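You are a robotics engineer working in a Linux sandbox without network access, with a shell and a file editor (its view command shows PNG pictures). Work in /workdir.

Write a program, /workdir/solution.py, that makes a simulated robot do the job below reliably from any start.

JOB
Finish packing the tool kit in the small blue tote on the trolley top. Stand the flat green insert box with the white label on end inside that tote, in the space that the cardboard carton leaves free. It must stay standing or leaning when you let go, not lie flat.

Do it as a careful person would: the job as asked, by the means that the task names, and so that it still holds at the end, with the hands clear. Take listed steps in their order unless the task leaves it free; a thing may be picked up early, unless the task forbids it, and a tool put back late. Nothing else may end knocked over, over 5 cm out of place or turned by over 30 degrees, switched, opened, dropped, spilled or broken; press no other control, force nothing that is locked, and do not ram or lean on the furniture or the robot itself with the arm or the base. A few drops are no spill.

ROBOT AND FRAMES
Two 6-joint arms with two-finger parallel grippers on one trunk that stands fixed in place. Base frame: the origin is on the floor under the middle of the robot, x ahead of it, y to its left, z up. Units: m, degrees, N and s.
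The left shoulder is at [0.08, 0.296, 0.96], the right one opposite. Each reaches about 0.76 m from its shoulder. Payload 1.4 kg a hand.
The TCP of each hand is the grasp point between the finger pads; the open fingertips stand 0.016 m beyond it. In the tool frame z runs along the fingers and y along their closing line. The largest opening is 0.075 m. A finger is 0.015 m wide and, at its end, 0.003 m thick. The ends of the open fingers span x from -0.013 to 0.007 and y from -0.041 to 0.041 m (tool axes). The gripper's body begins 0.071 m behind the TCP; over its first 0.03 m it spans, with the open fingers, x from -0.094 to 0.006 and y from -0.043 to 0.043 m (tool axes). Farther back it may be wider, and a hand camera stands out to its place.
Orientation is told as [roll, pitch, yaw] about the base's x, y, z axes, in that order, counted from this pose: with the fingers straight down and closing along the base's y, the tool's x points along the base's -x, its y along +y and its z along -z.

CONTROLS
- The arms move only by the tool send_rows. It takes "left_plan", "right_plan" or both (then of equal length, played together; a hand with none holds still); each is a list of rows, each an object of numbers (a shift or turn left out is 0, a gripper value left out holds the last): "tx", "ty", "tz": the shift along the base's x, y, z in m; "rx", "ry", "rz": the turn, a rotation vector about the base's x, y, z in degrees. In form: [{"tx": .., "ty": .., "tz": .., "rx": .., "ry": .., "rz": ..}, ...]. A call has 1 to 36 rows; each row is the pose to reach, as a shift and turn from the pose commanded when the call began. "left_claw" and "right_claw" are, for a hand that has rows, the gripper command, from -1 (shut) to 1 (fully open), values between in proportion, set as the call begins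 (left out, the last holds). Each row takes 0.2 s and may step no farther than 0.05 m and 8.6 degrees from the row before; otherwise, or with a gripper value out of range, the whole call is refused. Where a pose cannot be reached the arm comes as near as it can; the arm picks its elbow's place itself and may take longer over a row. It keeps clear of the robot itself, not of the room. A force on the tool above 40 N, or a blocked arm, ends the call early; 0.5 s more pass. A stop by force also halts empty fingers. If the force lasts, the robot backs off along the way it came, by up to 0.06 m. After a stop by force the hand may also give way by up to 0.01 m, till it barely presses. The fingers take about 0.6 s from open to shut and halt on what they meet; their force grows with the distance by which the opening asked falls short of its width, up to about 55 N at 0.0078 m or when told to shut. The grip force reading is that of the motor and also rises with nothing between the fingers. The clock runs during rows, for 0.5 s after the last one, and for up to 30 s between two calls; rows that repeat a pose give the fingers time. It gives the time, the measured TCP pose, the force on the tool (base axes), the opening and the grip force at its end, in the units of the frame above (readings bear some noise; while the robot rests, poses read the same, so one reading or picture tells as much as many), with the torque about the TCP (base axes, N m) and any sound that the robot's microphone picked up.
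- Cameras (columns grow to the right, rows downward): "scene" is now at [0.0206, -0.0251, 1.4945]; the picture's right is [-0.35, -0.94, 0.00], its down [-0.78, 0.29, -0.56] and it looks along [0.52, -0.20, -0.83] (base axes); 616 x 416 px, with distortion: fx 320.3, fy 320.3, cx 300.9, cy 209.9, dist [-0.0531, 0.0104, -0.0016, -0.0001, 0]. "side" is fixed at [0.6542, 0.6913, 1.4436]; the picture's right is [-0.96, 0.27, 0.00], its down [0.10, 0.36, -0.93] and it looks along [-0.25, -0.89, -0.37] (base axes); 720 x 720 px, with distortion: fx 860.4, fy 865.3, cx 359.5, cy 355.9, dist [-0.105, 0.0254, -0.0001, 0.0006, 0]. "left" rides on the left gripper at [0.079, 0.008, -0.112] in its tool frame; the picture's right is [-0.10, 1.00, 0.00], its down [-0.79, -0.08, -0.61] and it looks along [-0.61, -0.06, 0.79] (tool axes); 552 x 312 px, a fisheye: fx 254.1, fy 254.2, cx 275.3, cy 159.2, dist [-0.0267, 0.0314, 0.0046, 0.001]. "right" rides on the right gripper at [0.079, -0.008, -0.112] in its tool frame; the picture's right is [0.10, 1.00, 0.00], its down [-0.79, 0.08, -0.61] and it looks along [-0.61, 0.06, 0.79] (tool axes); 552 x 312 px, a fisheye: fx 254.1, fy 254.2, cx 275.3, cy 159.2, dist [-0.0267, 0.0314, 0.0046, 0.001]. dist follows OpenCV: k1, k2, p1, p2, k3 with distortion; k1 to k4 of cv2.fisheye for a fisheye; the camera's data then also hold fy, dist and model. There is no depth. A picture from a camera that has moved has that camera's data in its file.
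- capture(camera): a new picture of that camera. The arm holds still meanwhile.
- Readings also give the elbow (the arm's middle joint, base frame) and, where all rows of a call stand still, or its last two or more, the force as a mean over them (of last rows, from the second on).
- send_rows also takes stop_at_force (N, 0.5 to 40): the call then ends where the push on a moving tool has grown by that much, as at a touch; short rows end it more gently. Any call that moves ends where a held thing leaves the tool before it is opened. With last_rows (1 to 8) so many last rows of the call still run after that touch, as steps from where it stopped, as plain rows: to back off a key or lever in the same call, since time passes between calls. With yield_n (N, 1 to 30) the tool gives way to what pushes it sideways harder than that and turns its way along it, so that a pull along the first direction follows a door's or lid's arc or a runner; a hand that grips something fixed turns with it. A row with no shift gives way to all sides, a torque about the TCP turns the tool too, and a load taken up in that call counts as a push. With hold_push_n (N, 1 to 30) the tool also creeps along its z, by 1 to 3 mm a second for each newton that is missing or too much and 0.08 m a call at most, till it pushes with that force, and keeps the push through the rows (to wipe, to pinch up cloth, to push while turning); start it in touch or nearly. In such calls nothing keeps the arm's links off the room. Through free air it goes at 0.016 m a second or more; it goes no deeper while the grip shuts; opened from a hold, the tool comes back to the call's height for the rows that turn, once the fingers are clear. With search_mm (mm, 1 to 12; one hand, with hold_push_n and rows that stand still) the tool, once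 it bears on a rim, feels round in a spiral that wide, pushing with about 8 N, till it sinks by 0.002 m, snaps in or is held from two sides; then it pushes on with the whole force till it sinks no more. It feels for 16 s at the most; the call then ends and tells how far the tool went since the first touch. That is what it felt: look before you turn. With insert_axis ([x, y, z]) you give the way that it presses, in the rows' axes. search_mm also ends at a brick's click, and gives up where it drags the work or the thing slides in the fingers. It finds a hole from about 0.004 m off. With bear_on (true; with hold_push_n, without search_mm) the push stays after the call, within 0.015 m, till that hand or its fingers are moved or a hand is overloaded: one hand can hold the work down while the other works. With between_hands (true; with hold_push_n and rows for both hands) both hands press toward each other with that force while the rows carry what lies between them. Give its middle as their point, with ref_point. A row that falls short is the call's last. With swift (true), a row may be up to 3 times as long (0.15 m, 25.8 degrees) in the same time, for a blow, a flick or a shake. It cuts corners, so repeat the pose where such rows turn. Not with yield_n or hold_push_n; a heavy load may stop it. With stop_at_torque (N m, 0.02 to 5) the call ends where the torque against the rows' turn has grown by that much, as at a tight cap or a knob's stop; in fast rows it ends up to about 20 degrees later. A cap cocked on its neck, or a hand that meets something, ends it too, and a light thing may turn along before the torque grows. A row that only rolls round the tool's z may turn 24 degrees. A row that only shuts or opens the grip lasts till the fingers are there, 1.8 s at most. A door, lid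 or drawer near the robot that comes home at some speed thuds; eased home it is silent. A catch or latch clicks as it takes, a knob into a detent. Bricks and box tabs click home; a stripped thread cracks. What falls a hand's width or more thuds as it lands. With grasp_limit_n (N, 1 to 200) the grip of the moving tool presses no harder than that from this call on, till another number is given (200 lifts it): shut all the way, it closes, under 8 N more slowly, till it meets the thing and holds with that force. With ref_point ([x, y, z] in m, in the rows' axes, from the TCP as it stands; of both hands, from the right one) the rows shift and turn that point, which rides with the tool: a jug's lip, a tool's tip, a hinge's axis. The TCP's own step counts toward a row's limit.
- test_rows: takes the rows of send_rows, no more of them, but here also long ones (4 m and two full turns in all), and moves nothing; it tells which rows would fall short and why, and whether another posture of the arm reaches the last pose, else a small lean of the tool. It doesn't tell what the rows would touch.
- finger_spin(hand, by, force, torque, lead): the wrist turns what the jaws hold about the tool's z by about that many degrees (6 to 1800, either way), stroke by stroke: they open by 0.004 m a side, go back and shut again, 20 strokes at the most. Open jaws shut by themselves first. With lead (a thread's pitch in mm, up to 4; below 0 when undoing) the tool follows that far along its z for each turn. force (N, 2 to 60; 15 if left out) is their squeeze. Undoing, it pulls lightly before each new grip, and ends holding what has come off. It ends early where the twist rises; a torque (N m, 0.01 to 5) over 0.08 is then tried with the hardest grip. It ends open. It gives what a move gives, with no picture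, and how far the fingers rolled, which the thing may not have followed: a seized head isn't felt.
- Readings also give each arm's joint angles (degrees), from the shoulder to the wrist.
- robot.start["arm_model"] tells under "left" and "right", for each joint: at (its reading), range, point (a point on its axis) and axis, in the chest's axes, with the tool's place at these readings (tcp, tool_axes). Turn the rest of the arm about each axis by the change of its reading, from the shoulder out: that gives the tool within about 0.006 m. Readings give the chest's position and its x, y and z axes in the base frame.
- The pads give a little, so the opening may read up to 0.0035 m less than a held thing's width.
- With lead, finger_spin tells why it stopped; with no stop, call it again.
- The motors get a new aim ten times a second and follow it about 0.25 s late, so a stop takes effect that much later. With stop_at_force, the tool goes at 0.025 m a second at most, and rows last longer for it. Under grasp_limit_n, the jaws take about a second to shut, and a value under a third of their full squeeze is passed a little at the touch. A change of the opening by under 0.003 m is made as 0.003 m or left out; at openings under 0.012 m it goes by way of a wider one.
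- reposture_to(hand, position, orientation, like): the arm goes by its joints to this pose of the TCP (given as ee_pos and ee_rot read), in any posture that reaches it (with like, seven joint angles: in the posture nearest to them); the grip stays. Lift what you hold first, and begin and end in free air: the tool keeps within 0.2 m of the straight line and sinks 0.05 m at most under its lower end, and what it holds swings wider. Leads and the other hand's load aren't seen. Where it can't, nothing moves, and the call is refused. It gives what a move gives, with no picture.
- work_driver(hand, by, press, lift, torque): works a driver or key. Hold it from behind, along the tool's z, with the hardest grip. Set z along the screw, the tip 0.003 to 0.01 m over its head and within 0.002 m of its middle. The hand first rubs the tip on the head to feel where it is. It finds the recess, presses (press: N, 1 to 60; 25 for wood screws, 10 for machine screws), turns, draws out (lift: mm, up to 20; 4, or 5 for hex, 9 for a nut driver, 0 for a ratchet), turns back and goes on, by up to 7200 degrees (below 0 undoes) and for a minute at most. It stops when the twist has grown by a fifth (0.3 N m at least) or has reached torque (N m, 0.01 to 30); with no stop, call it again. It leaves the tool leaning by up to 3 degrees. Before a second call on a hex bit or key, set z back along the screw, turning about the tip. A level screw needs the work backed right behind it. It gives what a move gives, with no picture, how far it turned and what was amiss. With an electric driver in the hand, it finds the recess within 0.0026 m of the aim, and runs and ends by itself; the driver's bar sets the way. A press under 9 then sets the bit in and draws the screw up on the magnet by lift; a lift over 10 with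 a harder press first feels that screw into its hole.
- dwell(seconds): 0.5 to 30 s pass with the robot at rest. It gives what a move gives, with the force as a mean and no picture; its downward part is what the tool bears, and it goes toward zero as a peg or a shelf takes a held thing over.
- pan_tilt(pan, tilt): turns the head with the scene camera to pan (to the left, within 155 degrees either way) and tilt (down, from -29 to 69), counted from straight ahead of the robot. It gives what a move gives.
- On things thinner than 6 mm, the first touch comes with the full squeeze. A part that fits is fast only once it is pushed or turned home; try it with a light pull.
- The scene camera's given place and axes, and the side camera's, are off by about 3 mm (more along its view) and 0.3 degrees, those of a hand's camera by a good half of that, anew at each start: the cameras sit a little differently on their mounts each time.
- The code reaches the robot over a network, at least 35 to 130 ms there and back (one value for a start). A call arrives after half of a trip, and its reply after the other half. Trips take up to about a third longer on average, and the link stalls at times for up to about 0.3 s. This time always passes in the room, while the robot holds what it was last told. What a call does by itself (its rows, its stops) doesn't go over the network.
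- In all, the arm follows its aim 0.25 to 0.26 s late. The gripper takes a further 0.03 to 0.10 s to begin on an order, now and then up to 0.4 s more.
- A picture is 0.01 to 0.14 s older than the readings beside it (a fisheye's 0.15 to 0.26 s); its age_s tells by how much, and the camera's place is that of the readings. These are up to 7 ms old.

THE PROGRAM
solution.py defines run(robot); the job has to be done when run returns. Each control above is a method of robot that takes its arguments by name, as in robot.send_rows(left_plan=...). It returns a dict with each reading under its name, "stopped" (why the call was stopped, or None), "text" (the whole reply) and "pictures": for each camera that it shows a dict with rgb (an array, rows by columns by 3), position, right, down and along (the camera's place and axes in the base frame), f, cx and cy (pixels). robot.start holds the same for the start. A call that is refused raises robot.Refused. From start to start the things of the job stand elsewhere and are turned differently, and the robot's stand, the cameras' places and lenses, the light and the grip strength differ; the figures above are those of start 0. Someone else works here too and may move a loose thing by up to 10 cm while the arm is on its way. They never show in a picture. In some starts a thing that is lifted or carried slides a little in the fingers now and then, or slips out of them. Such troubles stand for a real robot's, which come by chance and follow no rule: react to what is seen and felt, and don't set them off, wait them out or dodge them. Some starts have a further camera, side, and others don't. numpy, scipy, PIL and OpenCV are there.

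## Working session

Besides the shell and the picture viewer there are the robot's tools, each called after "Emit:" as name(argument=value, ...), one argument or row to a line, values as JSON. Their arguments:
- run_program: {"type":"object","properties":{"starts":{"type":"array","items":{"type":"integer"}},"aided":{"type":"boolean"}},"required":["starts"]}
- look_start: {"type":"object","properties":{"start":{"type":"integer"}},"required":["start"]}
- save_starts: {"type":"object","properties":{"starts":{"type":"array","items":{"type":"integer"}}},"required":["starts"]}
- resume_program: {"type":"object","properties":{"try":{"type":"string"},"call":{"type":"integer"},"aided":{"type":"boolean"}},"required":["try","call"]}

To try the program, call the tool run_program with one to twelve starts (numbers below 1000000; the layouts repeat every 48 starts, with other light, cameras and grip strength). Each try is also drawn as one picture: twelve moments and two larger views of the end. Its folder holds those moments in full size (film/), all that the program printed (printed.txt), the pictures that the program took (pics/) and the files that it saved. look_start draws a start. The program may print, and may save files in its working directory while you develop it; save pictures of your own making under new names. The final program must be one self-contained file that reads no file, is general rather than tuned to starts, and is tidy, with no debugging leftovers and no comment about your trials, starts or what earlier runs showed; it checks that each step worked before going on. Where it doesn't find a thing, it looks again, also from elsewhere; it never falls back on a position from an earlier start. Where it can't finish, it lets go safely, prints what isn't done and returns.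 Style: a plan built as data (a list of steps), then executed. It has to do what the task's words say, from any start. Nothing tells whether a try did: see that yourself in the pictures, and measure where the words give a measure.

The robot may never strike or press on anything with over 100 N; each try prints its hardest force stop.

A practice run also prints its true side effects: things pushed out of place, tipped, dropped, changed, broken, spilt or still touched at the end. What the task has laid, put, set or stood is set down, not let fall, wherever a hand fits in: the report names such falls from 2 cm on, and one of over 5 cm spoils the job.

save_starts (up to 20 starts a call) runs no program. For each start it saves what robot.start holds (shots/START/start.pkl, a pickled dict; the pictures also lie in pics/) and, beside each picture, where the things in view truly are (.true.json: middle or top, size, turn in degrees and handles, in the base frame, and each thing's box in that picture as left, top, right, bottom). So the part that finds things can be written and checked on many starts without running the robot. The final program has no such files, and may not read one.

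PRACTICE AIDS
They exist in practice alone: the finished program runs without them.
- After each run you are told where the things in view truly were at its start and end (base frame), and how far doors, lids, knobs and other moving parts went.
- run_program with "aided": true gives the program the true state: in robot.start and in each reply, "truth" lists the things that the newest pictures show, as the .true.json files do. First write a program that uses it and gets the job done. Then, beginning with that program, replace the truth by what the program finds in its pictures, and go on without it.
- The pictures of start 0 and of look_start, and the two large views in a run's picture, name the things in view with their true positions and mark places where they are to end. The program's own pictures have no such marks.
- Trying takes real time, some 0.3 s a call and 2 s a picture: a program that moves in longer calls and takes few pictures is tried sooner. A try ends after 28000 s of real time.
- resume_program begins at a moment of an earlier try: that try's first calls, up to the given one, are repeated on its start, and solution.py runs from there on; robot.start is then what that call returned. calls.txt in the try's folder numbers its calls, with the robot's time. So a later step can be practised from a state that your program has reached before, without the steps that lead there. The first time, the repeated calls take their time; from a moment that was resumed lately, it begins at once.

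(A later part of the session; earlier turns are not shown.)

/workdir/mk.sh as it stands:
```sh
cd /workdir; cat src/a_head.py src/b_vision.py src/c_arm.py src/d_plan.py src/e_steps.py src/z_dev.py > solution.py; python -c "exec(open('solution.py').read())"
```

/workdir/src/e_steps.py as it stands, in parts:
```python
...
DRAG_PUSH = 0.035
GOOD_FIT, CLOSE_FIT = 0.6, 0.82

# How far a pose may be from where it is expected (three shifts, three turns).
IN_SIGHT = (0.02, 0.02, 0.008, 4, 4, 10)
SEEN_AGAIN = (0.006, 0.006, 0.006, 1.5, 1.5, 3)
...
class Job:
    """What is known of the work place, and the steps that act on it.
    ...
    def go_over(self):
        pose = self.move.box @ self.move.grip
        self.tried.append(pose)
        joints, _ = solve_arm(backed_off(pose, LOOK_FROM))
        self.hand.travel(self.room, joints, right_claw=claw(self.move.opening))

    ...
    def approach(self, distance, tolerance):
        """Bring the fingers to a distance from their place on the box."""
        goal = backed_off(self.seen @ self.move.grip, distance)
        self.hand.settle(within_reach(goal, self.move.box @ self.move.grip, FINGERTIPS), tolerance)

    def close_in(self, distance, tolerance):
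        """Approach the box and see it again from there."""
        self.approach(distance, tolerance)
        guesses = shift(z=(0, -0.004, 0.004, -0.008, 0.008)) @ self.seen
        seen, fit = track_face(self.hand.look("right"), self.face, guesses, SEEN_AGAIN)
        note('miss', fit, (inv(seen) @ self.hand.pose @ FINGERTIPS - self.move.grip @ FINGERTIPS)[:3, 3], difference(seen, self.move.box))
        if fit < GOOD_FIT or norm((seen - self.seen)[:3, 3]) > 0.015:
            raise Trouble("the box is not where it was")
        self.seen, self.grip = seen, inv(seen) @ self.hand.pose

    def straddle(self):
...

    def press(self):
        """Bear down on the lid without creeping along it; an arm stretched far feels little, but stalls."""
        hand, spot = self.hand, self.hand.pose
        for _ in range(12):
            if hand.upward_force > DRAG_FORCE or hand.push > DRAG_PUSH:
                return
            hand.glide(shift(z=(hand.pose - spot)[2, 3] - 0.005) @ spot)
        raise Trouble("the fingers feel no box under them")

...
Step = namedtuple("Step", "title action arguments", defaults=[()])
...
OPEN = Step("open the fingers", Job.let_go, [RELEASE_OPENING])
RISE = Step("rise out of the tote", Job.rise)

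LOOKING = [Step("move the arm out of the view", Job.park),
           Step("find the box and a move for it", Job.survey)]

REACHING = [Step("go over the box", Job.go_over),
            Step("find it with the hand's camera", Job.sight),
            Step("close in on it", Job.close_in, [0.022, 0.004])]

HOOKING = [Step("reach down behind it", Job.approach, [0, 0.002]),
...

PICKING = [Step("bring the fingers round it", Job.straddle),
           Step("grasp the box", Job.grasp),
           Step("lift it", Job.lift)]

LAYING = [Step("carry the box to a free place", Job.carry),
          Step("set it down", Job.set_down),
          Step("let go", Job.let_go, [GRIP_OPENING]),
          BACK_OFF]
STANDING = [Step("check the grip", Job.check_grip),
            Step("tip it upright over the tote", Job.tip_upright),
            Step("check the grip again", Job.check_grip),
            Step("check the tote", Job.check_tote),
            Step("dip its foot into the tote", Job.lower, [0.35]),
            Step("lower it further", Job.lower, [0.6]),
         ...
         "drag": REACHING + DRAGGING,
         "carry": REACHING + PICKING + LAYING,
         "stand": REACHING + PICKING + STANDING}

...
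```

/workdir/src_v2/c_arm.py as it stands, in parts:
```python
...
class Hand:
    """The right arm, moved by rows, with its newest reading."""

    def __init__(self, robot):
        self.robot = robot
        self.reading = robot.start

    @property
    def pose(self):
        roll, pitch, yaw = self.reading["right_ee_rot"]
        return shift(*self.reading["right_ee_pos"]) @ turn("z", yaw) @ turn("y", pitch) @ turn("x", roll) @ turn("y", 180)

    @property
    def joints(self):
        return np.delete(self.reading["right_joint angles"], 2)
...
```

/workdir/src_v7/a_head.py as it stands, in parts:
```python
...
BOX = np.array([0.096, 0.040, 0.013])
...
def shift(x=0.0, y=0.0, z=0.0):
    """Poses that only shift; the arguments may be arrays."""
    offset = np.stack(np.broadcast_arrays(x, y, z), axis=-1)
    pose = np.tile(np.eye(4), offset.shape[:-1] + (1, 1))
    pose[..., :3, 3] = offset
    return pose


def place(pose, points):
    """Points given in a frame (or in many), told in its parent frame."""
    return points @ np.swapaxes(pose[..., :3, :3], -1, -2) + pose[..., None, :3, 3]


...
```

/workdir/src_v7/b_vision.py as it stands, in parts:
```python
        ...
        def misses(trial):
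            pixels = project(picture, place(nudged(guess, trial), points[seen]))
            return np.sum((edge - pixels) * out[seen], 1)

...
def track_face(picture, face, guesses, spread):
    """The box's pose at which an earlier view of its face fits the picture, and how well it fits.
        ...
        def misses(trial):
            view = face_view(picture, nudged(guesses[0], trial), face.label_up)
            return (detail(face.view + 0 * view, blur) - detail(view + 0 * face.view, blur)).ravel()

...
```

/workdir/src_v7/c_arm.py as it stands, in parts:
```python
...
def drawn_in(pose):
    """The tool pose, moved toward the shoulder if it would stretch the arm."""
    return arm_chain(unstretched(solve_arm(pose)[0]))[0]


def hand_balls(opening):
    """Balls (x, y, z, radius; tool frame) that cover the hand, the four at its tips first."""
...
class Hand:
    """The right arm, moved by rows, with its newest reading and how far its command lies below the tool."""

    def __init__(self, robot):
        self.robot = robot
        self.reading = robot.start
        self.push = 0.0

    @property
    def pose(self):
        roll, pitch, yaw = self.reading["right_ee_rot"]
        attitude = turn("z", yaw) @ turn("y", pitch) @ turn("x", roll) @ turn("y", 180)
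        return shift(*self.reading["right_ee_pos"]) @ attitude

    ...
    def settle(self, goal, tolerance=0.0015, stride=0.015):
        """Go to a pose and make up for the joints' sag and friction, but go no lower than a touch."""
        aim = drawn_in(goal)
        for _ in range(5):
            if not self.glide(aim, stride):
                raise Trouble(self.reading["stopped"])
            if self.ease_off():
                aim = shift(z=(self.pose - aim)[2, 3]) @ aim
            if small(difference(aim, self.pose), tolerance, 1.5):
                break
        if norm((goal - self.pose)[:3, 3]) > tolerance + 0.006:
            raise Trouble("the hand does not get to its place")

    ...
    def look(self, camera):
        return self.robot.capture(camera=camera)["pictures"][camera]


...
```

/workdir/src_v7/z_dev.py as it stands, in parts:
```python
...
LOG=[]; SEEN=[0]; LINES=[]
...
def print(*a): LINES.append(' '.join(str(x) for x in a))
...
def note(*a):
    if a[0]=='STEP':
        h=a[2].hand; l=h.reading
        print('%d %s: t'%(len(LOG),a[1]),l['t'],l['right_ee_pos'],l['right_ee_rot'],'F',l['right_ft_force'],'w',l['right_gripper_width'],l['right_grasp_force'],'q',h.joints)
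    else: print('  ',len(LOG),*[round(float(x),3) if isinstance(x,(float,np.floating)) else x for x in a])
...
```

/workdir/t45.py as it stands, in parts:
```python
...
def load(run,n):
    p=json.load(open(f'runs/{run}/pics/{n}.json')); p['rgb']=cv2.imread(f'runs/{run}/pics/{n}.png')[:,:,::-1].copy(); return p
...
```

```bash
cd /workdir && cat src/b_vision.py
```

```text
# ------------------------------------------------------------------ vision

FACES = [(3, 2, 1, 0), (4, 5, 6, 7), (0, 1, 5, 4), (1, 2, 6, 5), (2, 3, 7, 6), (3, 0, 4, 7)]
LID_CORNERS = cuboid(LID, (0, 0, (BOX[2] - LID[2]) / 2))
BASE_CORNERS = cuboid(BOX - (0, 0, LID[2]), (0, 0, LID[2] / 2))
TOTE_CORNERS = np.r_[cuboid(TOTE + (0.002, 0.002, 0), (0, 0, TOTE[2] / 2))[:4],
                     cuboid(RIM, (0, 0, TOTE[2] - RIM[2] / 2))[4:]]
CELL, FINE_CELL = 0.002, 0.0008
WORK_AREA = (0.15, 1.10, -0.65, 0.55)
PROBES = np.diag([2e-4] * 3 + [0.2] * 3)
ON_THE_TOP = (0.05, 0.05, 0.0002, 0.05, 0.05, 20)

Face = namedtuple("Face", "label_up view")


def project(picture, points):
    """Pixel places of points in the base frame; NaN for those out of sight."""
    axes = np.array([picture["right"], picture["down"], picture["along"]])
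    x, y, z = np.moveaxis((points - np.asarray(picture["position"])) @ axes.T, -1, 0)
    k = picture["dist"]
    radius = np.hypot(x, y) + 1e-9
    angle = np.arctan2(radius, z)
    if picture["model"] == "fisheye":
        scale = angle * np.polyval([k[3], k[2], k[1], k[0], 1], angle ** 2) / radius
        u, v = x * scale, y * scale
    else:
        a, b = x / np.maximum(z, 1e-3), y / np.maximum(z, 1e-3)
        r2 = a * a + b * b
        scale = np.polyval([k[4], k[1], k[0], 1], r2)
        u = a * scale + 2 * k[2] * a * b + k[3] * (r2 + 2 * a * a)
        v = b * scale + k[2] * (r2 + 2 * b * b) + 2 * k[3] * a * b
    pixels = np.stack([picture["f"] * u + picture["cx"], picture["fy"] * v + picture["cy"]], -1)
    return np.where((angle < 1.05)[..., None], pixels, np.nan)


def sample(image, pixels):
    """The image's values at an array of pixel places; NaN outside it."""
    at = np.nan_to_num(pixels, nan=-9).astype(np.float32)
    return cv2.remap(np.float32(image), at[..., 0], at[..., 1], cv2.INTER_LINEAR,
                     borderValue=(np.nan,) * 3)


def top_view(picture, height, area=WORK_AREA):
    """The points of a level plane and the colours that the picture shows there."""
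    x, y = np.meshgrid(np.arange(*area[:2], CELL), np.arange(*area[2:], CELL), indexing="ij")
    points = np.stack([x, y, np.full_like(x, height)], -1)
    return points, sample(picture["rgb"], project(picture, points))


def tints(colours):
    """Red and blue against green as log ratios, which a shadow leaves alone."""
    logs = np.log(np.float32(colours) + 8)
    return logs[..., 0] - logs[..., 1], logs[..., 2] - logs[..., 1]


def is_blue(colours):
    red, blue = tints(colours)
    return (blue > 0.35) & (red < -0.2)


def is_mat(colours):
    red, blue = tints(colours)
    return (red < -0.25) & (blue < 0.1) & (colours[..., 1] > 25)


def is_card(colours):
    red, blue = tints(colours)
    return (red > 0.05) & (blue < -0.2) & (colours[..., 0] > 50)


def paleness(colours, mat_red):
    """1 on the label and the clear lid, 0 on the mat, the tote and the hand."""
    red, blue = tints(colours)
    neutral = np.clip((red + 0.42) / 0.2, 0, 1) * (red < 0.25) * (np.abs(blue) < 0.35)
    bright = np.clip((colours[..., 0] / mat_red - 0.9) / 0.8, 0, 1)
    return np.nan_to_num(neutral * bright)


def greenness(colours):
    """1 on the box's own vivid green, 0 on the duller mat and on all else."""
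    red, blue = tints(colours)
    return np.nan_to_num(np.clip((-0.65 - red) / 0.25, 0, 1) * (blue < 0.1))


def extra_green(colours):
    return colours[..., 1] - np.maximum(colours[..., 0], 0.45 * colours[..., 2])


def likeness(colours, label_up, mat_red=20):
    return paleness(colours, mat_red) if label_up else greenness(colours)


def blobs(mask):
    """The connected patches of a mask, largest first."""
    mask = cv2.morphologyEx(np.uint8(mask), cv2.MORPH_OPEN, np.ones((3, 3), np.uint8))
    _, labels, stats, _ = cv2.connectedComponentsWithStats(mask)
    return [labels == k + 1 for k in np.argsort(-stats[1:, cv2.CC_STAT_AREA])[:4]]


def outline(corners, pose, eye):
    """Points along the edges that bound a body seen from eye, and their directions."""
    at = place(pose, corners)
    edges = set()
    for face in FACES:
        a, b, c = at[list(face[:3])]
        if np.cross(b - a, c - b) @ (eye - a) > 0:
            edges ^= {frozenset(pair) for pair in zip(face, face[1:] + face[:1])}
    points, ways = [], []
    for a, b in (corners[sorted(edge)] for edge in edges or [(4, 5)]):
        length = norm(b - a)
        if length > 0.02:
            points.append(a + np.linspace(0.1, 0.9, 10 + int(length / 0.01))[:, None] * (b - a))
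            ways.append(np.tile((b - a) / length, (len(points[-1]), 1)))
    return np.concatenate(points), np.concatenate(ways)


def improve(change, misses, spread, weigh):
    """One Gauss-Newton step on the change of a pose, held back by its spread."""
    miss = misses(change)
    slope = np.stack([(miss - misses(change + probe)) / probe.sum() for probe in PROBES], 1)
    known = np.isfinite(slope).all(1)
    slope, miss, weight = slope[known], miss[known], weigh(miss)[known]
    stiffness = np.array(spread) ** -2.0
    return change + np.linalg.solve(slope.T * weight @ slope + np.diag(stiffness),
                                    slope.T @ (weight * miss) - change * stiffness)


def fit_outline(picture, image, corners, guess, spread, reach):
    """Fit a body to the edges of an image that is brighter on it than round it.

    spread tells how far each of the six coordinates may stray from the guess,
    and reach how many pixels off the edges may be. Returns the pose and the
    share of the outline that lies on an edge.
    """
    image = cv2.GaussianBlur(np.float32(image), (0, 0), 0.7)
    change = np.zeros(6)
    for span in np.geomspace(reach, 2, 6):
        pose = nudged(guess, change)
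        points, ways = outline(corners, pose, np.asarray(picture["position"]))
        pixels = project(picture, place(pose, points))
        along = project(picture, place(pose, points + 1e-3 * ways)) - pixels
        along /= norm(along, axis=1, keepdims=True)
        out = along[:, ::-1] * (1, -1)
        middle = project(picture, place(pose, corners).mean(0))
        out *= np.sign(np.sum(out * (pixels - middle), 1, keepdims=True))
        steps = np.arange(-span - 0.5, span + 0.6, 0.25)
        rays = pixels[:, None] + steps[:, None] * out[:, None]
        profile = sum(sample(image, rays + k * along[:, None]) for k in (-1, 0, 1)) / 3
        drop = np.nan_to_num(profile[:, :-4] - profile[:, 4:])
        peak = np.argmax(drop * np.exp(-0.5 * (steps[2:-2] / span) ** 2), 1)
        peak = np.clip(peak, 1, drop.shape[1] - 2)
        before, strength, after = (drop[np.arange(len(peak)), peak + k] for k in (-1, 0, 1))
        rest = 0.125 * (before - after) / np.minimum(before + after - 2 * strength, -1e-6)
        seen = strength > 4
        edge = (pixels + (steps[2 + peak] + np.clip(rest, -0.25, 0.25))[:, None] * out)[seen]

        def misses(trial):
            pixels = project(picture, place(nudged(guess, trial), points[seen]))
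            return np.sum((edge - pixels) * out[seen], 1)

        trust = np.minimum(strength[seen] / 12, 1)
        for _ in range(4):
            change = improve(change, misses, spread, lambda miss: trust / (1 + (4 * miss / span) ** 2))
    in_sight = np.isfinite(profile[:, len(steps) // 2]).sum()
    return nudged(guess, change), np.sum(np.abs(misses(change)) < 1) / max(in_sight, 0.3 * len(points))


def find_top(picture):
    """The outline of the trolley's green top, or None."""
    points, colours = top_view(picture, TOP)
    mat = is_mat(colours) & (colours[..., 1] > 0.62 * np.nanmedian(colours[is_mat(colours), 1]))
    found = blobs(cv2.erode(np.uint8(mat), np.ones((5, 5), np.uint8)))
    if not found or found[0].sum() * CELL ** 2 < 0.1:
        return None
    return cv2.convexHull(np.float32(points[found[0], :2]))[:, 0]


def fit_tote(picture, guess, spread, reach):
    """The tote's pose near a guess and the share of its outline that was found."""
    return fit_outline(picture, np.float32(picture["rgb"]) @ (0, -1, 1), TOTE_CORNERS, guess, spread, reach)


def find_tote(picture):
    """The pose of the middle of the tote's foot, with x along it, or None."""
    points, colours = top_view(picture, TOP + TOTE[2])
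    for blob in blobs(is_blue(colours)):
        seen = np.float32(points[blob, :2])
        if not 0.015 < len(seen) * CELL ** 2 < 0.09:
            continue
        hull = cv2.convexHull(seen)[:, 0]
        ways = turn("z", np.arange(0, 360, 7.5))[:, :2, 0]
        eye = np.asarray(picture["position"])
        squeeze = (eye[2] - TOP - TOTE[2]) / (eye[2] - TOP - TOTE_CORNERS[:, 2:])
        best = None
        for yaw in range(0, 180, 3):
            pose = shift(*hull.mean(0), TOP) @ turn("z", yaw)
            for _ in range(3):
                drawn = eye[:2] + (place(pose, TOTE_CORNERS)[:, :2] - eye[:2]) * squeeze
                gaps = (hull @ ways.T).max(0) - (drawn @ ways.T).max(0)
                pose[:2, 3] += 2 * gaps @ ways / len(ways)
            if best is None or np.abs(gaps).mean() < best[0]:
                best = np.abs(gaps).mean(), pose
        pose, share = fit_tote(picture, best[1], ON_THE_TOP, 7)
        if share > 0.6:
            return pose
    return None


def find_carton(picture, tote):
    """The stretch of the tote's length that the carton takes up, or None."""
    x, y = np.meshgrid(*(np.arange(-half, half, CELL) for half in TOTE_INSIDE / 2), indexing="ij")
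    inside = np.stack([x, y, np.full_like(x, TOTE_FLOOR - TOP + CARTON_HEIGHT)], -1)
    found = blobs(is_card(sample(picture["rgb"], project(picture, place(tote, inside)))))
    if not found or found[0].sum() * CELL ** 2 < 0.0004:
        return None
    return x[found[0]].min(), x[found[0]].max()


def find_clutter(picture, top):
    """Poses and half sizes of the dark things on the top."""
    points, colours = top_view(picture, TOP + 0.02)
    red, blue = tints(colours)
    grey = (np.abs(red) < 0.2) & (np.abs(blue) < 0.3)
    dark = grey & (colours[..., 1] < np.median(colours[is_mat(colours), 1]))
    corners = np.int32((top - points[0, 0, :2]) / CELL)[:, ::-1]
    on_top = cv2.erode(cv2.fillConvexPoly(np.zeros(dark.shape, np.uint8), corners, 1), np.ones((15, 15)))
    found = [blob for blob in blobs(dark & on_top) if blob.sum() * CELL ** 2 > 0.004]
    return [(shift(*middle, TOP) @ turn("z", yaw), np.r_[np.divide(size, 2), 0.05])
            for middle, size, yaw in (cv2.minAreaRect(np.float32(points[blob, :2])) for blob in found)]


def match_box(picture, height, area, label_up, least):
    """Level poses at which the picture shows something like the box's upper face, best first."""
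    points, colours = top_view(picture, height + BOX[2], area)
    mat = is_mat(colours)
    like = np.float32(likeness(colours, label_up, max(np.median(colours[mat, 0]), 35) if mat.any() else 35))
    unknown = np.float32(is_blue(colours))
    steps = np.arange(-34, 35) * CELL
    cells = np.stack(np.meshgrid(steps, steps, indexing="ij"), -1)
    yaws, scores = range(0, 180, 6), []
    for yaw in yaws:
        beyond = (np.abs(cells @ turn("z", yaw)[:2, :2]) - LID[:2] / 2).max(-1)
        parts = beyond < -0.002, abs(beyond - 0.008) < 0.004
        core, ring = (np.float32(part / part.sum()) for part in parts)
        in_sight = np.maximum(1 - 0.8 * cv2.filter2D(unknown, -1, core), 0.5)
        scores.append(cv2.filter2D(like, -1, core - ring) / in_sight)
    best = np.max(scores, 0)
    while best.max() > least:
        at = np.unravel_index(np.argmax(best), best.shape)
        yaw = yaws[np.argmax([score[at] for score in scores])]
        yield shift(*points[at][:2], height + BOX[2] / 2) @ turn("z", yaw)
        best[norm(points - points[at], axis=-1) < 0.05] = 0


def fit_box(picture, guess, label_up, spread, reach):
    """The box's pose near a guess and the share of the outline of its upper part that was found."""
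    rgb = np.float32(picture["rgb"])
    image, corners = (rgb[..., ::2].min(-1), LID_CORNERS) if label_up else (extra_green(rgb), BASE_CORNERS)
    return fit_outline(picture, image, corners, guess, spread, reach)


def find_box(picture, room, spread):
    """The pose of the box where it lies flat on the top, and whether its label is up; or None.

    spread tells how far from flat it may seem to this camera.
    """
    for label_up, least_outline in ((True, 0.6), (False, 0.4)):
        for guess in match_box(picture, TOP, WORK_AREA, label_up, 0.72):
            ray = np.linspace(guess[:3, 3], picture["position"], 200)
            if room.on_top(ray[0]) > 0 and not room.in_tote(ray[0]) and room.distance(ray).min() > 0.002:
                reach = 0.012 * picture["f"] / norm(ray[-1] - ray[0])
                if fit_box(picture, guess, label_up, spread, reach)[1] > least_outline:
                    return fit_box(picture, guess, label_up, ON_THE_TOP, reach)[0], label_up
    return None


def shows_box(picture, poses):
    """Whether the picture shows the upper half of the box's face at one of these poses."""
    x, y = grid(np.linspace(0, 0.042, 12), np.linspace(-0.013, 0.013, 7))
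    colours = sample(picture["rgb"], project(picture, place(poses, np.c_[x, y, 0 * x + BOX[2] / 2])))
    return max(likeness(colours, label_up).mean(-1).max() for label_up in (True, False)) > 0.7


def face_view(picture, pose, label_up, margin=(0, 0)):
    """The upper face of a box at this pose, straightened: its label, or else its green against the rest."""
    rows, columns = np.add((56, 21) if label_up else (70, 33), margin)
    x, y = np.mgrid[-rows:rows + 1, -columns:columns + 1] * FINE_CELL
    colours = sample(picture["rgb"], project(picture, place(pose, np.stack([x, y, 0 * x + BOX[2] / 2], -1))))
    view = np.log(colours[..., 1] + 8) if label_up else extra_green(colours)
    hidden = np.isnan(colours[..., 1]) | (is_blue(colours) & label_up)
    return np.where(cv2.dilate(np.uint8(hidden), np.ones((7, 7))), np.nan, view)


def detail(view, blur):
    """The detail of a view at one scale, free of light and shade."""
    known = np.isfinite(view)
    fine, coarse = (cv2.GaussianBlur(np.nan_to_num(view), (0, 0), width)
                    / (cv2.GaussianBlur(np.float32(known), (0, 0), width) + 1e-6)
                    for width in (blur, 3 * blur))
    rest = np.where(known, fine - coarse, np.nan)
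    return rest / np.sqrt(np.nansum(rest ** 2) / (known.sum() + 1) + 1e-6)


def track_face(picture, face, guesses, spread):
    """The box's pose at which an earlier view of its face fits the picture, and how well it fits.

    The search begins round each of the guesses, of which the first is the likeliest.
    """
    margin, starts = np.array([35, 12]), []
    for guess in guesses:
        wide = face_view(picture, guess, face.label_up, margin)
        image, template = (np.float32(np.nan_to_num(detail(view, 2))) for view in (wide, face.view))
        scores = cv2.matchTemplate(image, template, cv2.TM_CCORR_NORMED)
        offset = np.unravel_index(np.argmax(scores), scores.shape) - margin
        starts.append((scores.max(), guess @ shift(*offset * FINE_CELL)))
    change = difference(max(starts, key=lambda start: start[0])[1], guesses[0])
    for blur in (3, 1.5):

        def misses(trial):
            view = face_view(picture, nudged(guesses[0], trial), face.label_up)
            return (detail(face.view + 0 * view, blur) - detail(view + 0 * face.view, blur)).ravel()

        for _ in range(8):
            change = improve(change, misses, spread, lambda miss: 0.2 / blur ** 2 / (1 + (2 * miss) ** 2))
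    miss = misses(change)
    miss = miss[np.isfinite(miss)]
    fit = 1 - np.mean(miss ** 2) / 2 if len(miss) > 0.35 * face.view.size else 0
    return nudged(guesses[0], change), fit


def seen_from(picture, frame):
    """The same picture with its camera told in another frame."""
    axes = {name: np.asarray(picture[name]) @ frame[:3, :3] for name in ("right", "down", "along")}
    return {**picture, **axes, "position": (picture["position"] - frame[:3, 3]) @ frame[:3, :3]}
```

```bash
cd /workdir && cat > t60.py <<'P'
import glob,re,pickle,numpy as np,collections
cnt=collections.Counter(); tot=collections.Counter(); det=[]
for f in sorted(glob.glob('runs/02[789]*/notes.txt')+glob.glob('runs/03[2348]*/notes.txt')):
    d=f[:-9]
    try: start,LOG=pickle.load(open(d+'log.pkl','rb'))
    except Exception as e: continue
    L=open(f).read().splitlines(); kind=None; prev=0; misses=[]
    for l in L:
        if ' MOVE ' in l: kind=l.split()[2]
        m=re.match(r'\s+(\d+) miss (\S+) \[([^\]]*)\]',l)
        if m: misses.append(round(1000*float(m.group(3).split()[2]),1))
        m=re.match(r'(\d+) ([^:]*): t',l)
        if m:
            n=int(m.group(1)); title=m.group(2); tot[title,kind]+=1; eased=[]
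            for i in range(prev,n):
                nm,kw,o=LOG[i]
                if nm=='send_rows':
                    r=kw['right_plan'][-1]
                    if r['tz']>0.0069 and max(abs(r[k]) for k in ('tx','ty'))<1e-6 and max(abs(r[k]) for k in ('rx','ry','rz'))<1e-3 and not (title=='lift it'):
                        p=LOG[i-1][2]; eased.append((round(r['tz']*1000+5),p.get('right_ft_force',[0,0,0])[2]))
            if eased:
                cnt[title,kind]+=1
                if title not in('set it down','set its foot on the floor'): det.append((d[5:-1],n,title,kind,eased,misses))
            prev=n; misses=[]
for k in cnt: print(k,cnt[k],'/',tot[k])
for x in det: print(*x)
P
python t60.py
```

```text
('bring the fingers round it', 'stand') 10 / 70
('back off', 'hook') 2 / 78
('bring the fingers round it', 'carry') 10 / 70
('back off', 'carry') 6 / 81
('open the fingers', 'carry') 1 / 3
('reach down behind it', 'hook') 1 / 45
('open the fingers', 'stand') 1 / 9
('back off', 'stand') 1 / 14
027_start119 76 bring the fingers round it stand [(12, 5.7)] [2.1, 1.9]
027_start211 48 bring the fingers round it stand [(12, 5.1), (13, 6.6)] [2.1, 2.4, 2.0]
027_start211 84 bring the fingers round it stand [(13, 4.8)] [2.1, 2.2, 0.9]
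027_start215 34 back off hook [(31, 4.7)] []
027_start257 49 bring the fingers round it carry [(18, 5.4), (16, 6.2)] [2.3, 2.7, 2.0]
028_start107 58 back off carry [(12, 6.6), (13, 5.0)] [1.6, 2.6, 3.7]
028_start119 81 back off hook [(44, 5.4)] []
028_start119 156 bring the fingers round it carry [(13, 4.6), (14, 4.8)] [3.1, 3.1, 2.8]
028_start119 188 bring the fingers round it stand [(16, 6.7), (15, 5.9)] [2.7, 2.3, 2.7]
028_start215 40 back off carry [(23, 5.9)] []
028_start215 102 bring the fingers round it stand [(13, 5.6), (14, 5.8)] [3.0, 2.9, 2.9]
028_start311 186 bring the fingers round it carry [(13, 6.1), (15, 6.9)] [2.1, 2.5, 2.8]
028_start359 184 bring the fingers round it carry [(19, 5.3), (15, 6.8)] [4.0, 4.3, 4.3]
028_start359 190 open the fingers carry [(26, 2.2)] []
029_start119 79 reach down behind it hook [(39, 5.1)] []
029_start119 163 back off carry [(14, 8.7), (14, 5.8), (16, 9.5)] [4.9, 5.3, 5.2]
029_start119 190 bring the fingers round it carry [(14, 7.0), (13, 8.4), (14, 8.7)] [4.9, 4.8, 3.8]
029_start119 217 bring the fingers round it stand [(13, 6.5)] [2.1, 1.7]
029_start167 119 open the fingers stand [(26, 0.9)] []
029_start215 66 bring the fingers round it stand [(13, 6.5), (13, 5.4)] [3.2, 3.0, 2.3]
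029_start23 89 bring the fingers round it stand [(13, 5.5), (12, 6.6)] [2.6, 2.2, 2.2]
029_start263 60 bring the fingers round it carry [(19, 5.4)] [3.2, 2.9, 2.9]
032_start183 75 bring the fingers round it carry [(22, 5.3)] [2.1, 2.4, 2.4]
034_start183 45 back off carry [(15, 4.7), (18, 5.7)] [6.2, 5.7, 6.7]
034_start183 69 back off carry [(15, 5.0), (13, 7.7)] [6.2, 6.6, 6.3]
034_start183 98 back off carry [(34, 4.7)] []
034_start183 124 bring the fingers round it carry [(15, 5.4), (24, 5.1)] [3.6, 3.4, 3.2]
034_start183 165 bring the fingers round it stand [(12, 5.0), (13, 6.3), (13, 5.0)] [2.3, 2.7, 2.1]
034_start359 71 bring the fingers round it carry [(21, 6.1)] [2.4, 3.1, 3.2]
034_start407 122 bring the fingers round it carry [(14, 4.8)] [2.4, 2.7, 1.7]
038_start9630 74 back off stand [(14, 8.6), (16, 8.6), (17, 10.1)] [5.7, 5.7, 5.4]
038_start9630 95 bring the fingers round it stand [(14, 5.5), (14, 9.3), (14, 7.5)] [4.9, 4.4, 4.2]
```

```bash
cd /workdir && python - <<'P'
import re
def sub(f,a,b):
    s=open(f).read(); assert s.count(a)==1,(f,a,s.count(a)); open(f,'w').write(s.replace(a,b))
c='src/c_arm.py'; e='src/e_steps.py'
sub(c,'''    """The right arm, moved by rows, with its newest reading and how far its command lies below the tool."""
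''','''    """The right arm, moved by rows, with its newest reading.

    push is how far its command lies below the tool, touches whether it has
    settled on something and camera_offset corrects its camera's place (tool frame).
    """
''')
sub(c,'''        self.reading = robot.start
        self.push = 0.0
''','''        self.reading = robot.start
        self.push, self.touches = 0.0, False
        self.camera_offset = np.zeros(3)
''')
sub(c,'''        aim = drawn_in(goal)
        for _ in range(5):''','''        aim, self.touches = drawn_in(goal), False
        for _ in range(5):''')
sub(c,'''                aim = shift(z=(self.pose - aim)[2, 3]) @ aim
''','''                aim, self.touches = shift(z=(self.pose - aim)[2, 3]) @ aim, True
''')
sub(c,'''> tolerance + 0.006:''','''> tolerance + (0.01 if self.touches else 0.006):''')
sub(c,'''        return self.robot.capture(camera=camera)["pictures"][camera]
''','''        picture = self.robot.capture(camera=camera)["pictures"][camera]
        offset = self.pose[:3, :3] @ self.camera_offset if camera == "right" else np.zeros(3)
        return {**picture, "position": picture["position"] + offset}
''')
sub(e,'''        self.tried.append(pose)
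''','''        self.tried.append(pose)
        self.hand.camera_offset = np.zeros(3)
''')
sub(e,'''    def close_in(self, distance, tolerance):
        """Approach the box and see it again from there."""
        self.approach(distance, tolerance)
        guesses = shift(z=(0, -0.004, 0.004, -0.008, 0.008)) @ self.seen
        seen, fit = track_face(self.hand.look("right"), self.face, guesses, SEEN_AGAIN)
''','''    def see_again(self):
        """Track the box, and correct the camera by the fingertips, which cannot be lower than the top."""
        hand = self.hand
        guesses = shift(z=(0, -0.004, 0.004, -0.008, 0.008)) @ self.seen
        seen, fit = track_face(hand.look("right"), self.face, guesses, SEEN_AGAIN)
''')
sub(e,'''        self.seen, self.grip = seen, inv(seen) @ self.hand.pose
''','''        height = place(inv(seen) @ hand.pose, hand_balls(hand.opening)[:4, :3])[:, 2].min() + BOX[2] / 2
        note('height', height, hand.touches)
        if height < (CAMERA_ERROR if hand.touches else 0):
            hand.camera_offset += height * hand.pose[2, :3]
            seen = shift(z=height) @ seen
        self.seen, self.grip = seen, inv(seen) @ hand.pose

    def close_in(self, distance, tolerance):
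        """Approach the box and see it again from there."""
        self.approach(distance, tolerance)
        self.see_again()
''')
sub(e,'''    def press(self):''','''    def feel_top(self):
        """Set the fingertips on the top, which gives the deepest hold."""
        if not self.hand.touches:
            self.hand.settle(shift(z=-0.006) @ self.hand.pose)
            self.see_again()

    def press(self):''')
sub(e,'''GOOD_FIT, CLOSE_FIT = 0.6, 0.82
''','''GOOD_FIT, CLOSE_FIT = 0.6, 0.82
CAMERA_ERROR = 0.01
''')
sub(e,'''            Step("close in on it", Job.close_in, [0.022, 0.004])]
''','''            Step("close in on it", Job.close_in, [0.022, 0.004])]
''')
sub(e,'''PICKING = [Step("bring the fingers round it", Job.straddle),
           Step("grasp the box", Job.grasp),
''','''PICKING = [Step("grasp the box", Job.grasp),
''')
sub(e,'''RISE = Step("rise out of the tote", Job.rise)
''','''RISE = Step("rise out of the tote", Job.rise)
STRADDLE = Step("bring the fingers round it", Job.straddle)
FEEL_TOP = Step("feel for the top", Job.feel_top)
''')
sub(e,'''         "carry": REACHING + PICKING + LAYING,
         "stand": REACHING + PICKING + STANDING}''','''         "carry": REACHING + [STRADDLE] + PICKING + LAYING,
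         "stand": REACHING + [STRADDLE, FEEL_TOP] + PICKING + STANDING}''')
P
sh mk.sh && diff -r src_v7 src | head -150
```

```text
diff -r src_v7/c_arm.py src/c_arm.py
150c150,154
<     """The right arm, moved by rows, with its newest reading and how far its command lies below the tool."""
---
>     """The right arm, moved by rows, with its newest reading.
> 
>     push is how far its command lies below the tool, touches whether it has
>     settled on something and camera_offset corrects its camera's place (tool frame).
>     """
155c159,160
<         self.push = 0.0
---
>         self.push, self.touches = 0.0, False
>         self.camera_offset = np.zeros(3)
206c211
<         aim = drawn_in(goal)
---
>         aim, self.touches = drawn_in(goal), False
211c216
<                 aim = shift(z=(self.pose - aim)[2, 3]) @ aim
---
>                 aim, self.touches = shift(z=(self.pose - aim)[2, 3]) @ aim, True
214c219
<         if norm((goal - self.pose)[:3, 3]) > tolerance + 0.006:
---
>         if norm((goal - self.pose)[:3, 3]) > tolerance + (0.01 if self.touches else 0.006):
237c242,244
<         return self.robot.capture(camera=camera)["pictures"][camera]
---
>         picture = self.robot.capture(camera=camera)["pictures"][camera]
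>         offset = self.pose[:3, :3] @ self.camera_offset if camera == "right" else np.zeros(3)
>         return {**picture, "position": picture["position"] + offset}
diff -r src_v7/e_steps.py src/e_steps.py
8a9
> CAMERA_ERROR = 0.01
90a92
>         self.hand.camera_offset = np.zeros(3)
114,116c116,118
<     def close_in(self, distance, tolerance):
<         """Approach the box and see it again from there."""
<         self.approach(distance, tolerance)
---
>     def see_again(self):
>         """Track the box, and correct the camera by the fingertips, which cannot be lower than the top."""
>         hand = self.hand
118c120
<         seen, fit = track_face(self.hand.look("right"), self.face, guesses, SEEN_AGAIN)
---
>         seen, fit = track_face(hand.look("right"), self.face, guesses, SEEN_AGAIN)
122c124,134
<         self.seen, self.grip = seen, inv(seen) @ self.hand.pose
---
>         height = place(inv(seen) @ hand.pose, hand_balls(hand.opening)[:4, :3])[:, 2].min() + BOX[2] / 2
>         note('height', height, hand.touches)
>         if height < (CAMERA_ERROR if hand.touches else 0):
>             hand.camera_offset += height * hand.pose[2, :3]
>             seen = shift(z=height) @ seen
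>         self.seen, self.grip = seen, inv(seen) @ hand.pose
> 
>     def close_in(self, distance, tolerance):
>         """Approach the box and see it again from there."""
>         self.approach(distance, tolerance)
>         self.see_again()
132a145,150
>     def feel_top(self):
>         """Set the fingertips on the top, which gives the deepest hold."""
>         if not self.hand.touches:
>             self.hand.settle(shift(z=-0.006) @ self.hand.pose)
>             self.see_again()
> 
317a336,337
> STRADDLE = Step("bring the fingers round it", Job.straddle)
> FEEL_TOP = Step("feel for the top", Job.feel_top)
337,338c357
< PICKING = [Step("bring the fingers round it", Job.straddle),
<            Step("grasp the box", Job.grasp),
---
> PICKING = [Step("grasp the box", Job.grasp),
363,364c382,383
<          "carry": REACHING + PICKING + LAYING,
<          "stand": REACHING + PICKING + STANDING}
---
>          "carry": REACHING + [STRADDLE] + PICKING + LAYING,
>          "stand": REACHING + [STRADDLE, FEEL_TOP] + PICKING + STANDING}
```

Emit:
run_program(
  starts=[9630,183,119,359,9624,9607,9616,9617,65,545,401,4817],
  aided=true,
)

```text
start 9630: the program ran to its end; ended at 113 s after 81 calls; force stops 0; side effects: none; picture: runs/039_start9630/film.png
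truly, at the start (base frame, m): carbide insert box middle [0.56, -0.245, 0.906], turned 180.0 degrees; small parts tote middle [0.5, -0.031, 0.95], turned -90.0 degrees; circlips carton middle [0.5, -0.086, 0.925], turned -90.0 degrees; twist drill middle [0.806, -0.185, 0.94], turned -104.0 degrees; gauge case middle [0.8, -0.15, 0.917], turned -90.0 degrees
truly, at the end (base frame, m): carbide insert box middle [0.546, 0.013, 0.953], turned 0.0 degrees; small parts tote middle [0.5, -0.031, 0.95], turned -90.0 degrees; circlips carton middle [0.5, -0.086, 0.925], turned -90.0 degrees
carry stand !tip_it_upright_o SLIP stand The job is done

start 183: the program ran to its end; ended at 189 s after 136 calls; force stops 0; side effects: none; picture: runs/039_start183/film.png
truly, at the start (base frame, m): carbide insert box middle [0.665, -0.186, 0.906], turned -15.0 degrees; small parts tote middle [0.55, -0.031, 0.95], turned -90.0 degrees; circlips carton middle [0.55, -0.086, 0.925], turned -90.0 degrees; ring gauge middle [0.45, 0.335, 0.528], turned -90.0 degrees; hand tap middle [0.429, -0.148, 0.526], turned 60.0 degrees; steel bush middle [0.5, -0.255, 0.54], turned -90.0 degrees; flange nut middle [0.43, 0.135, 0.528], turned -90.0 degrees; hand tap middle [0.498, 0.203, 0.524], turned 40.0 degrees
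truly, at the end (base frame, m): carbide insert box middle [0.597, 0.013, 0.953], turned -180.0 degrees; small parts tote middle [0.55, -0.031, 0.95], turned -90.0 degrees; ring gauge middle [0.45, 0.335, 0.528], turned -90.0 degrees; flange nut middle [0.43, 0.135, 0.528], turned -90.0 degrees; hand tap middle [0.498, 0.203, 0.524], turned 40.0 degrees; circlips carton middle [0.55, -0.086, 0.925], turned -90.0 degrees
drag !bring_the_finger hook !find_it_with_the drag drag !find_it_with_the drag carry stand The job is done

start 119: the program ran to its end; ended at 140 s after 104 calls; force stops 0; side effects: none; picture: runs/039_start119/film.png
truly, at the start (base frame, m): carbide insert box middle [0.693, -0.316, 0.906], turned 60.0 degrees; small parts tote middle [0.6, -0.031, 0.95], turned -90.0 degrees; circlips carton middle [0.6, -0.086, 0.925], turned -90.0 degrees; ring gauge middle [0.5, 0.335, 0.528], turned -90.0 degrees; steel bush middle [0.55, -0.255, 0.54], turned -90.0 degrees; hand tap middle [0.479, -0.148, 0.526], turned 60.0 degrees; flange nut middle [0.48, 0.135, 0.528], turned -90.0 degrees
truly, at the end (base frame, m): carbide insert box middle [0.644, 0.012, 0.953], turned -179.0 degrees; small parts tote middle [0.6, -0.031, 0.95], turned -90.0 degrees; ring gauge middle [0.5, 0.335, 0.528], turned -90.0 degrees; flange nut middle [0.48, 0.135, 0.528], turned -90.0 degrees
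drag hook carry stand The job is done

start 359: the program ran to its end; ended at 131 s after 98 calls; force stops 0; side effects: none; picture: runs/039_start359/film.png
truly, at the start (base frame, m): carbide insert box middle [0.693, -0.316, 0.906], turned 60.0 degrees; small parts tote middle [0.6, -0.031, 0.95], turned -90.0 degrees; circlips carton middle [0.6, -0.086, 0.925], turned -90.0 degrees; ring gauge middle [0.5, 0.335, 0.528], turned -90.0 degrees; steel bush middle [0.55, -0.255, 0.54], turned -90.0 degrees; hand tap middle [0.479, -0.148, 0.526], turned 60.0 degrees; flange nut middle [0.48, 0.135, 0.528], turned -90.0 degrees
truly, at the end (base frame, m): carbide insert box middle [0.645, -0.015, 0.953], turned -180.0 degrees; small parts tote middle [0.6, -0.031, 0.95], turned -90.0 degrees; ring gauge middle [0.5, 0.335, 0.528], turned -90.0 degrees; flange nut middle [0.48, 0.135, 0.528], turned -90.0 degrees
drag !bear_on_the_lid: hook carry stand The job is done

start 9624: the program ran to its end; ended at 83 s after 59 calls; force stops 0; side effects: none; picture: runs/039_start9624/film.png
truly, at the start (base frame, m): carbide insert box middle [0.447, -0.185, 0.906], turned 4.0 degrees; small parts tote middle [0.55, -0.031, 0.95], turned -90.0 degrees; circlips carton middle [0.55, -0.086, 0.925], turned -90.0 degrees; hand tap middle [0.429, -0.148, 0.526], turned 60.0 degrees; ring gauge middle [0.45, 0.335, 0.528], turned -90.0 degrees; flange nut middle [0.43, 0.135, 0.528], turned -90.0 degrees; steel bush middle [0.5, -0.255, 0.54], turned -90.0 degrees; hand tap middle [0.498, 0.203, 0.524], turned 40.0 degrees
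truly, at the end (base frame, m): carbide insert box middle [0.595, 0.016, 0.953], turned -177.0 degrees; small parts tote middle [0.55, -0.031, 0.95], turned -90.0 degrees; ring gauge middle [0.45, 0.335, 0.528], turned -90.0 degrees; flange nut middle [0.43, 0.135, 0.528], turned -90.0 degrees; hand tap middle [0.498, 0.203, 0.524], turned 40.0 degrees; circlips carton middle [0.55, -0.086, 0.925], turned -90.0 degrees
carry stand The job is done

start 9607: the program ran to its end; ended at 82 s after 58 calls; force stops 0; side effects: none; picture: runs/039_start9607/film.png
truly, at the start (base frame, m): carbide insert box middle [0.482, -0.243, 0.906], turned 155.0 degrees; small parts tote middle [0.6, -0.081, 0.95], turned -90.0 degrees; circlips carton middle [0.6, -0.136, 0.925], turned -90.0 degrees; ring gauge middle [0.5, 0.285, 0.528], turned -90.0 degrees; hand tap middle [0.479, -0.198, 0.526], turned 60.0 degrees; steel bush middle [0.55, -0.305, 0.54], turned -90.0 degrees
truly, at the end (base frame, m): carbide insert box middle [0.644, -0.037, 0.952], turned 1.0 degrees; small parts tote middle [0.6, -0.081, 0.95], turned -90.0 degrees; ring gauge middle [0.5, 0.285, 0.528], turned -90.0 degrees
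carry stand The job is done

start 9616: the program ran to its end; ended at 79 s after 58 calls; force stops 0; side effects: none; picture: runs/039_start9616/film.png
truly, at the start (base frame, m): carbide insert box middle [0.473, -0.294, 0.906], turned -90.0 degrees; small parts tote middle [0.5, -0.081, 0.95], turned -90.0 degrees; drawing middle [0.712, 0.26, 0.9], its own corners [[0.542, 0.197, 0.9], [0.829, 0.121, 0.901], [0.882, 0.324, 0.9], [0.595, 0.4, 0.899]], 100% lying open; circlips carton middle [0.5, -0.136, 0.925], turned -90.0 degrees
truly, at the end (base frame, m): carbide insert box middle [0.547, -0.035, 0.953], turned 0.0 degrees; small parts tote middle [0.5, -0.081, 0.95], turned -90.0 degrees; circlips carton middle [0.5, -0.136, 0.925], turned -90.0 degrees; drawing middle [0.712, 0.26, 0.9], its own corners [[0.542, 0.197, 0.9], [0.829, 0.121, 0.901], [0.882, 0.324, 0.9], [0.595, 0.4, 0.899]], 100% lying open
carry stand The job is done

start 9617: the program ran to its end; ended at 157 s after 110 calls; force stops 0; side effects: none; picture: runs/039_start9617/film.png
truly, at the start (base frame, m): carbide insert box middle [0.668, -0.201, 0.906], turned 115.0 degrees; small parts tote middle [0.55, -0.031, 0.95], turned -90.0 degrees; circlips carton middle [0.55, -0.086, 0.925], turned -90.0 degrees; hand tap middle [0.429, -0.148, 0.526], turned 60.0 degrees; ring gauge middle [0.45, 0.335, 0.528], turned -90.0 degrees; flange nut middle [0.43, 0.135, 0.528], turned -90.0 degrees; steel bush middle [0.5, -0.255, 0.54], turned -90.0 degrees; hand tap middle [0.498, 0.203, 0.524], turned 40.0 degrees
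truly, at the end (base frame, m): carbide insert box middle [0.597, -0.004, 0.953], turned 0.0 degrees; small parts tote middle [0.55, -0.031, 0.95], turned -90.0 degrees; ring gauge middle [0.45, 0.335, 0.528], turned -90.0 degrees; flange nut middle [0.43, 0.135, 0.528], turned -90.0 degrees; hand tap middle [0.498, 0.203, 0.524], turned 40.0 degrees; circlips carton middle [0.55, -0.086, 0.925], turned -90.0 degrees
drag hook carry SLIP !carry_the_box_to carry stand The job is done

start 65: the program ran to its end; ended at 230 s after 163 calls; force stops 0; side effects: none; picture: runs/039_start65/film.png
truly, at the start (base frame, m): carbide insert box middle [0.668, -0.201, 0.906], turned 115.0 degrees; small parts tote middle [0.55, -0.031, 0.95], turned -90.0 degrees; circlips carton middle [0.55, -0.086, 0.925], turned -90.0 degrees; hand tap middle [0.429, -0.148, 0.526], turned 60.0 degrees; ring gauge middle [0.45, 0.335, 0.528], turned -90.0 degrees; flange nut middle [0.43, 0.135, 0.528], turned -90.0 degrees; steel bush middle [0.5, -0.255, 0.54], turned -90.0 degrees; hand tap middle [0.498, 0.203, 0.524], turned 40.0 degrees
truly, at the end (base frame, m): carbide insert box middle [0.596, 0.016, 0.953], turned 1.0 degrees; small parts tote middle [0.55, -0.031, 0.95], turned -90.0 degrees; ring gauge middle [0.45, 0.335, 0.528], turned -90.0 degrees; flange nut middle [0.43, 0.135, 0.528], turned -90.0 degrees; hand tap middle [0.498, 0.203, 0.524], turned 40.0 degrees; circlips carton middle [0.55, -0.086, 0.925], turned -90.0 degrees
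drag !close_in_on_it:_ hook !find_it_with_the drag hook !close_in_on_it:_ drag carry stand !check_the_grip:_ stand The job is done

start 545: the program ran to its end; ended at 110 s after 78 calls; force stops 0; side effects: none; picture: runs/039_start545/film.png
truly, at the start (base frame, m): carbide insert box middle [0.668, -0.201, 0.906], turned 115.0 degrees; small parts tote middle [0.55, -0.031, 0.95], turned -90.0 degrees; circlips carton middle [0.55, -0.086, 0.925], turned -90.0 degrees; hand tap middle [0.429, -0.148, 0.526], turned 60.0 degrees; ring gauge middle [0.45, 0.335, 0.528], turned -90.0 degrees; flange nut middle [0.43, 0.135, 0.528], turned -90.0 degrees; steel bush middle [0.5, -0.255, 0.54], turned -90.0 degrees; hand tap middle [0.498, 0.203, 0.524], turned 40.0 degrees
truly, at the end (base frame, m): carbide insert box middle [0.595, 0.015, 0.953], turned 2.0 degrees; small parts tote middle [0.55, -0.031, 0.95], turned -90.0 degrees; ring gauge middle [0.45, 0.335, 0.528], turned -90.0 degrees; flange nut middle [0.43, 0.135, 0.528], turned -90.0 degrees; hand tap middle [0.498, 0.203, 0.524], turned 40.0 degrees; circlips carton middle [0.55, -0.086, 0.925], turned -90.0 degrees
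drag !close_in_on_it:_ hook carry stand The job is done

start 401: the program ran to its end; ended at 124 s after 89 calls; force stops 0; side effects: none; picture: runs/039_start401/film.png
truly, at the start (base frame, m): carbide insert box middle [0.668, -0.201, 0.906], turned 115.0 degrees; small parts tote middle [0.55, -0.031, 0.95], turned -90.0 degrees; circlips carton middle [0.55, -0.086, 0.925], turned -90.0 degrees; hand tap middle [0.429, -0.148, 0.526], turned 60.0 degrees; ring gauge middle [0.45, 0.335, 0.528], turned -90.0 degrees; flange nut middle [0.43, 0.135, 0.528], turned -90.0 degrees; steel bush middle [0.5, -0.255, 0.54], turned -90.0 degrees; hand tap middle [0.498, 0.203, 0.524], turned 40.0 degrees
truly, at the end (base frame, m): carbide insert box middle [0.596, 0.015, 0.953], turned 1.0 degrees; small parts tote middle [0.55, -0.031, 0.95], turned -90.0 degrees; ring gauge middle [0.45, 0.335, 0.528], turned -90.0 degrees; flange nut middle [0.43, 0.135, 0.528], turned -90.0 degrees; hand tap middle [0.498, 0.203, 0.524], turned 40.0 degrees; circlips carton middle [0.549, -0.086, 0.925], turned -90.0 degrees
drag hook carry stand The job is done

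start 4817: the program ran to its end; ended at 134 s after 104 calls; force stops 0; side effects: none; picture: runs/039_start4817/film.png
truly, at the start (base frame, m): carbide insert box middle [0.668, -0.201, 0.906], turned 115.0 degrees; small parts tote middle [0.55, -0.031, 0.95], turned -90.0 degrees; circlips carton middle [0.55, -0.086, 0.925], turned -90.0 degrees; hand tap middle [0.429, -0.148, 0.526], turned 60.0 degrees; ring gauge middle [0.45, 0.335, 0.528], turned -90.0 degrees; flange nut middle [0.43, 0.135, 0.528], turned -90.0 degrees; steel bush middle [0.5, -0.255, 0.54], turned -90.0 degrees; hand tap middle [0.498, 0.203, 0.524], turned 40.0 degrees
truly, at the end (base frame, m): carbide insert box middle [0.596, 0.017, 0.953], turned 1.0 degrees; small parts tote middle [0.55, -0.031, 0.95], turned -90.0 degrees; ring gauge middle [0.45, 0.335, 0.528], turned -90.0 degrees; flange nut middle [0.43, 0.135, 0.528], turned -90.0 degrees; hand tap middle [0.498, 0.203, 0.524], turned 40.0 degrees; circlips carton middle [0.55, -0.086, 0.925], turned -90.0 degrees
drag hook carry stand The job is done
```

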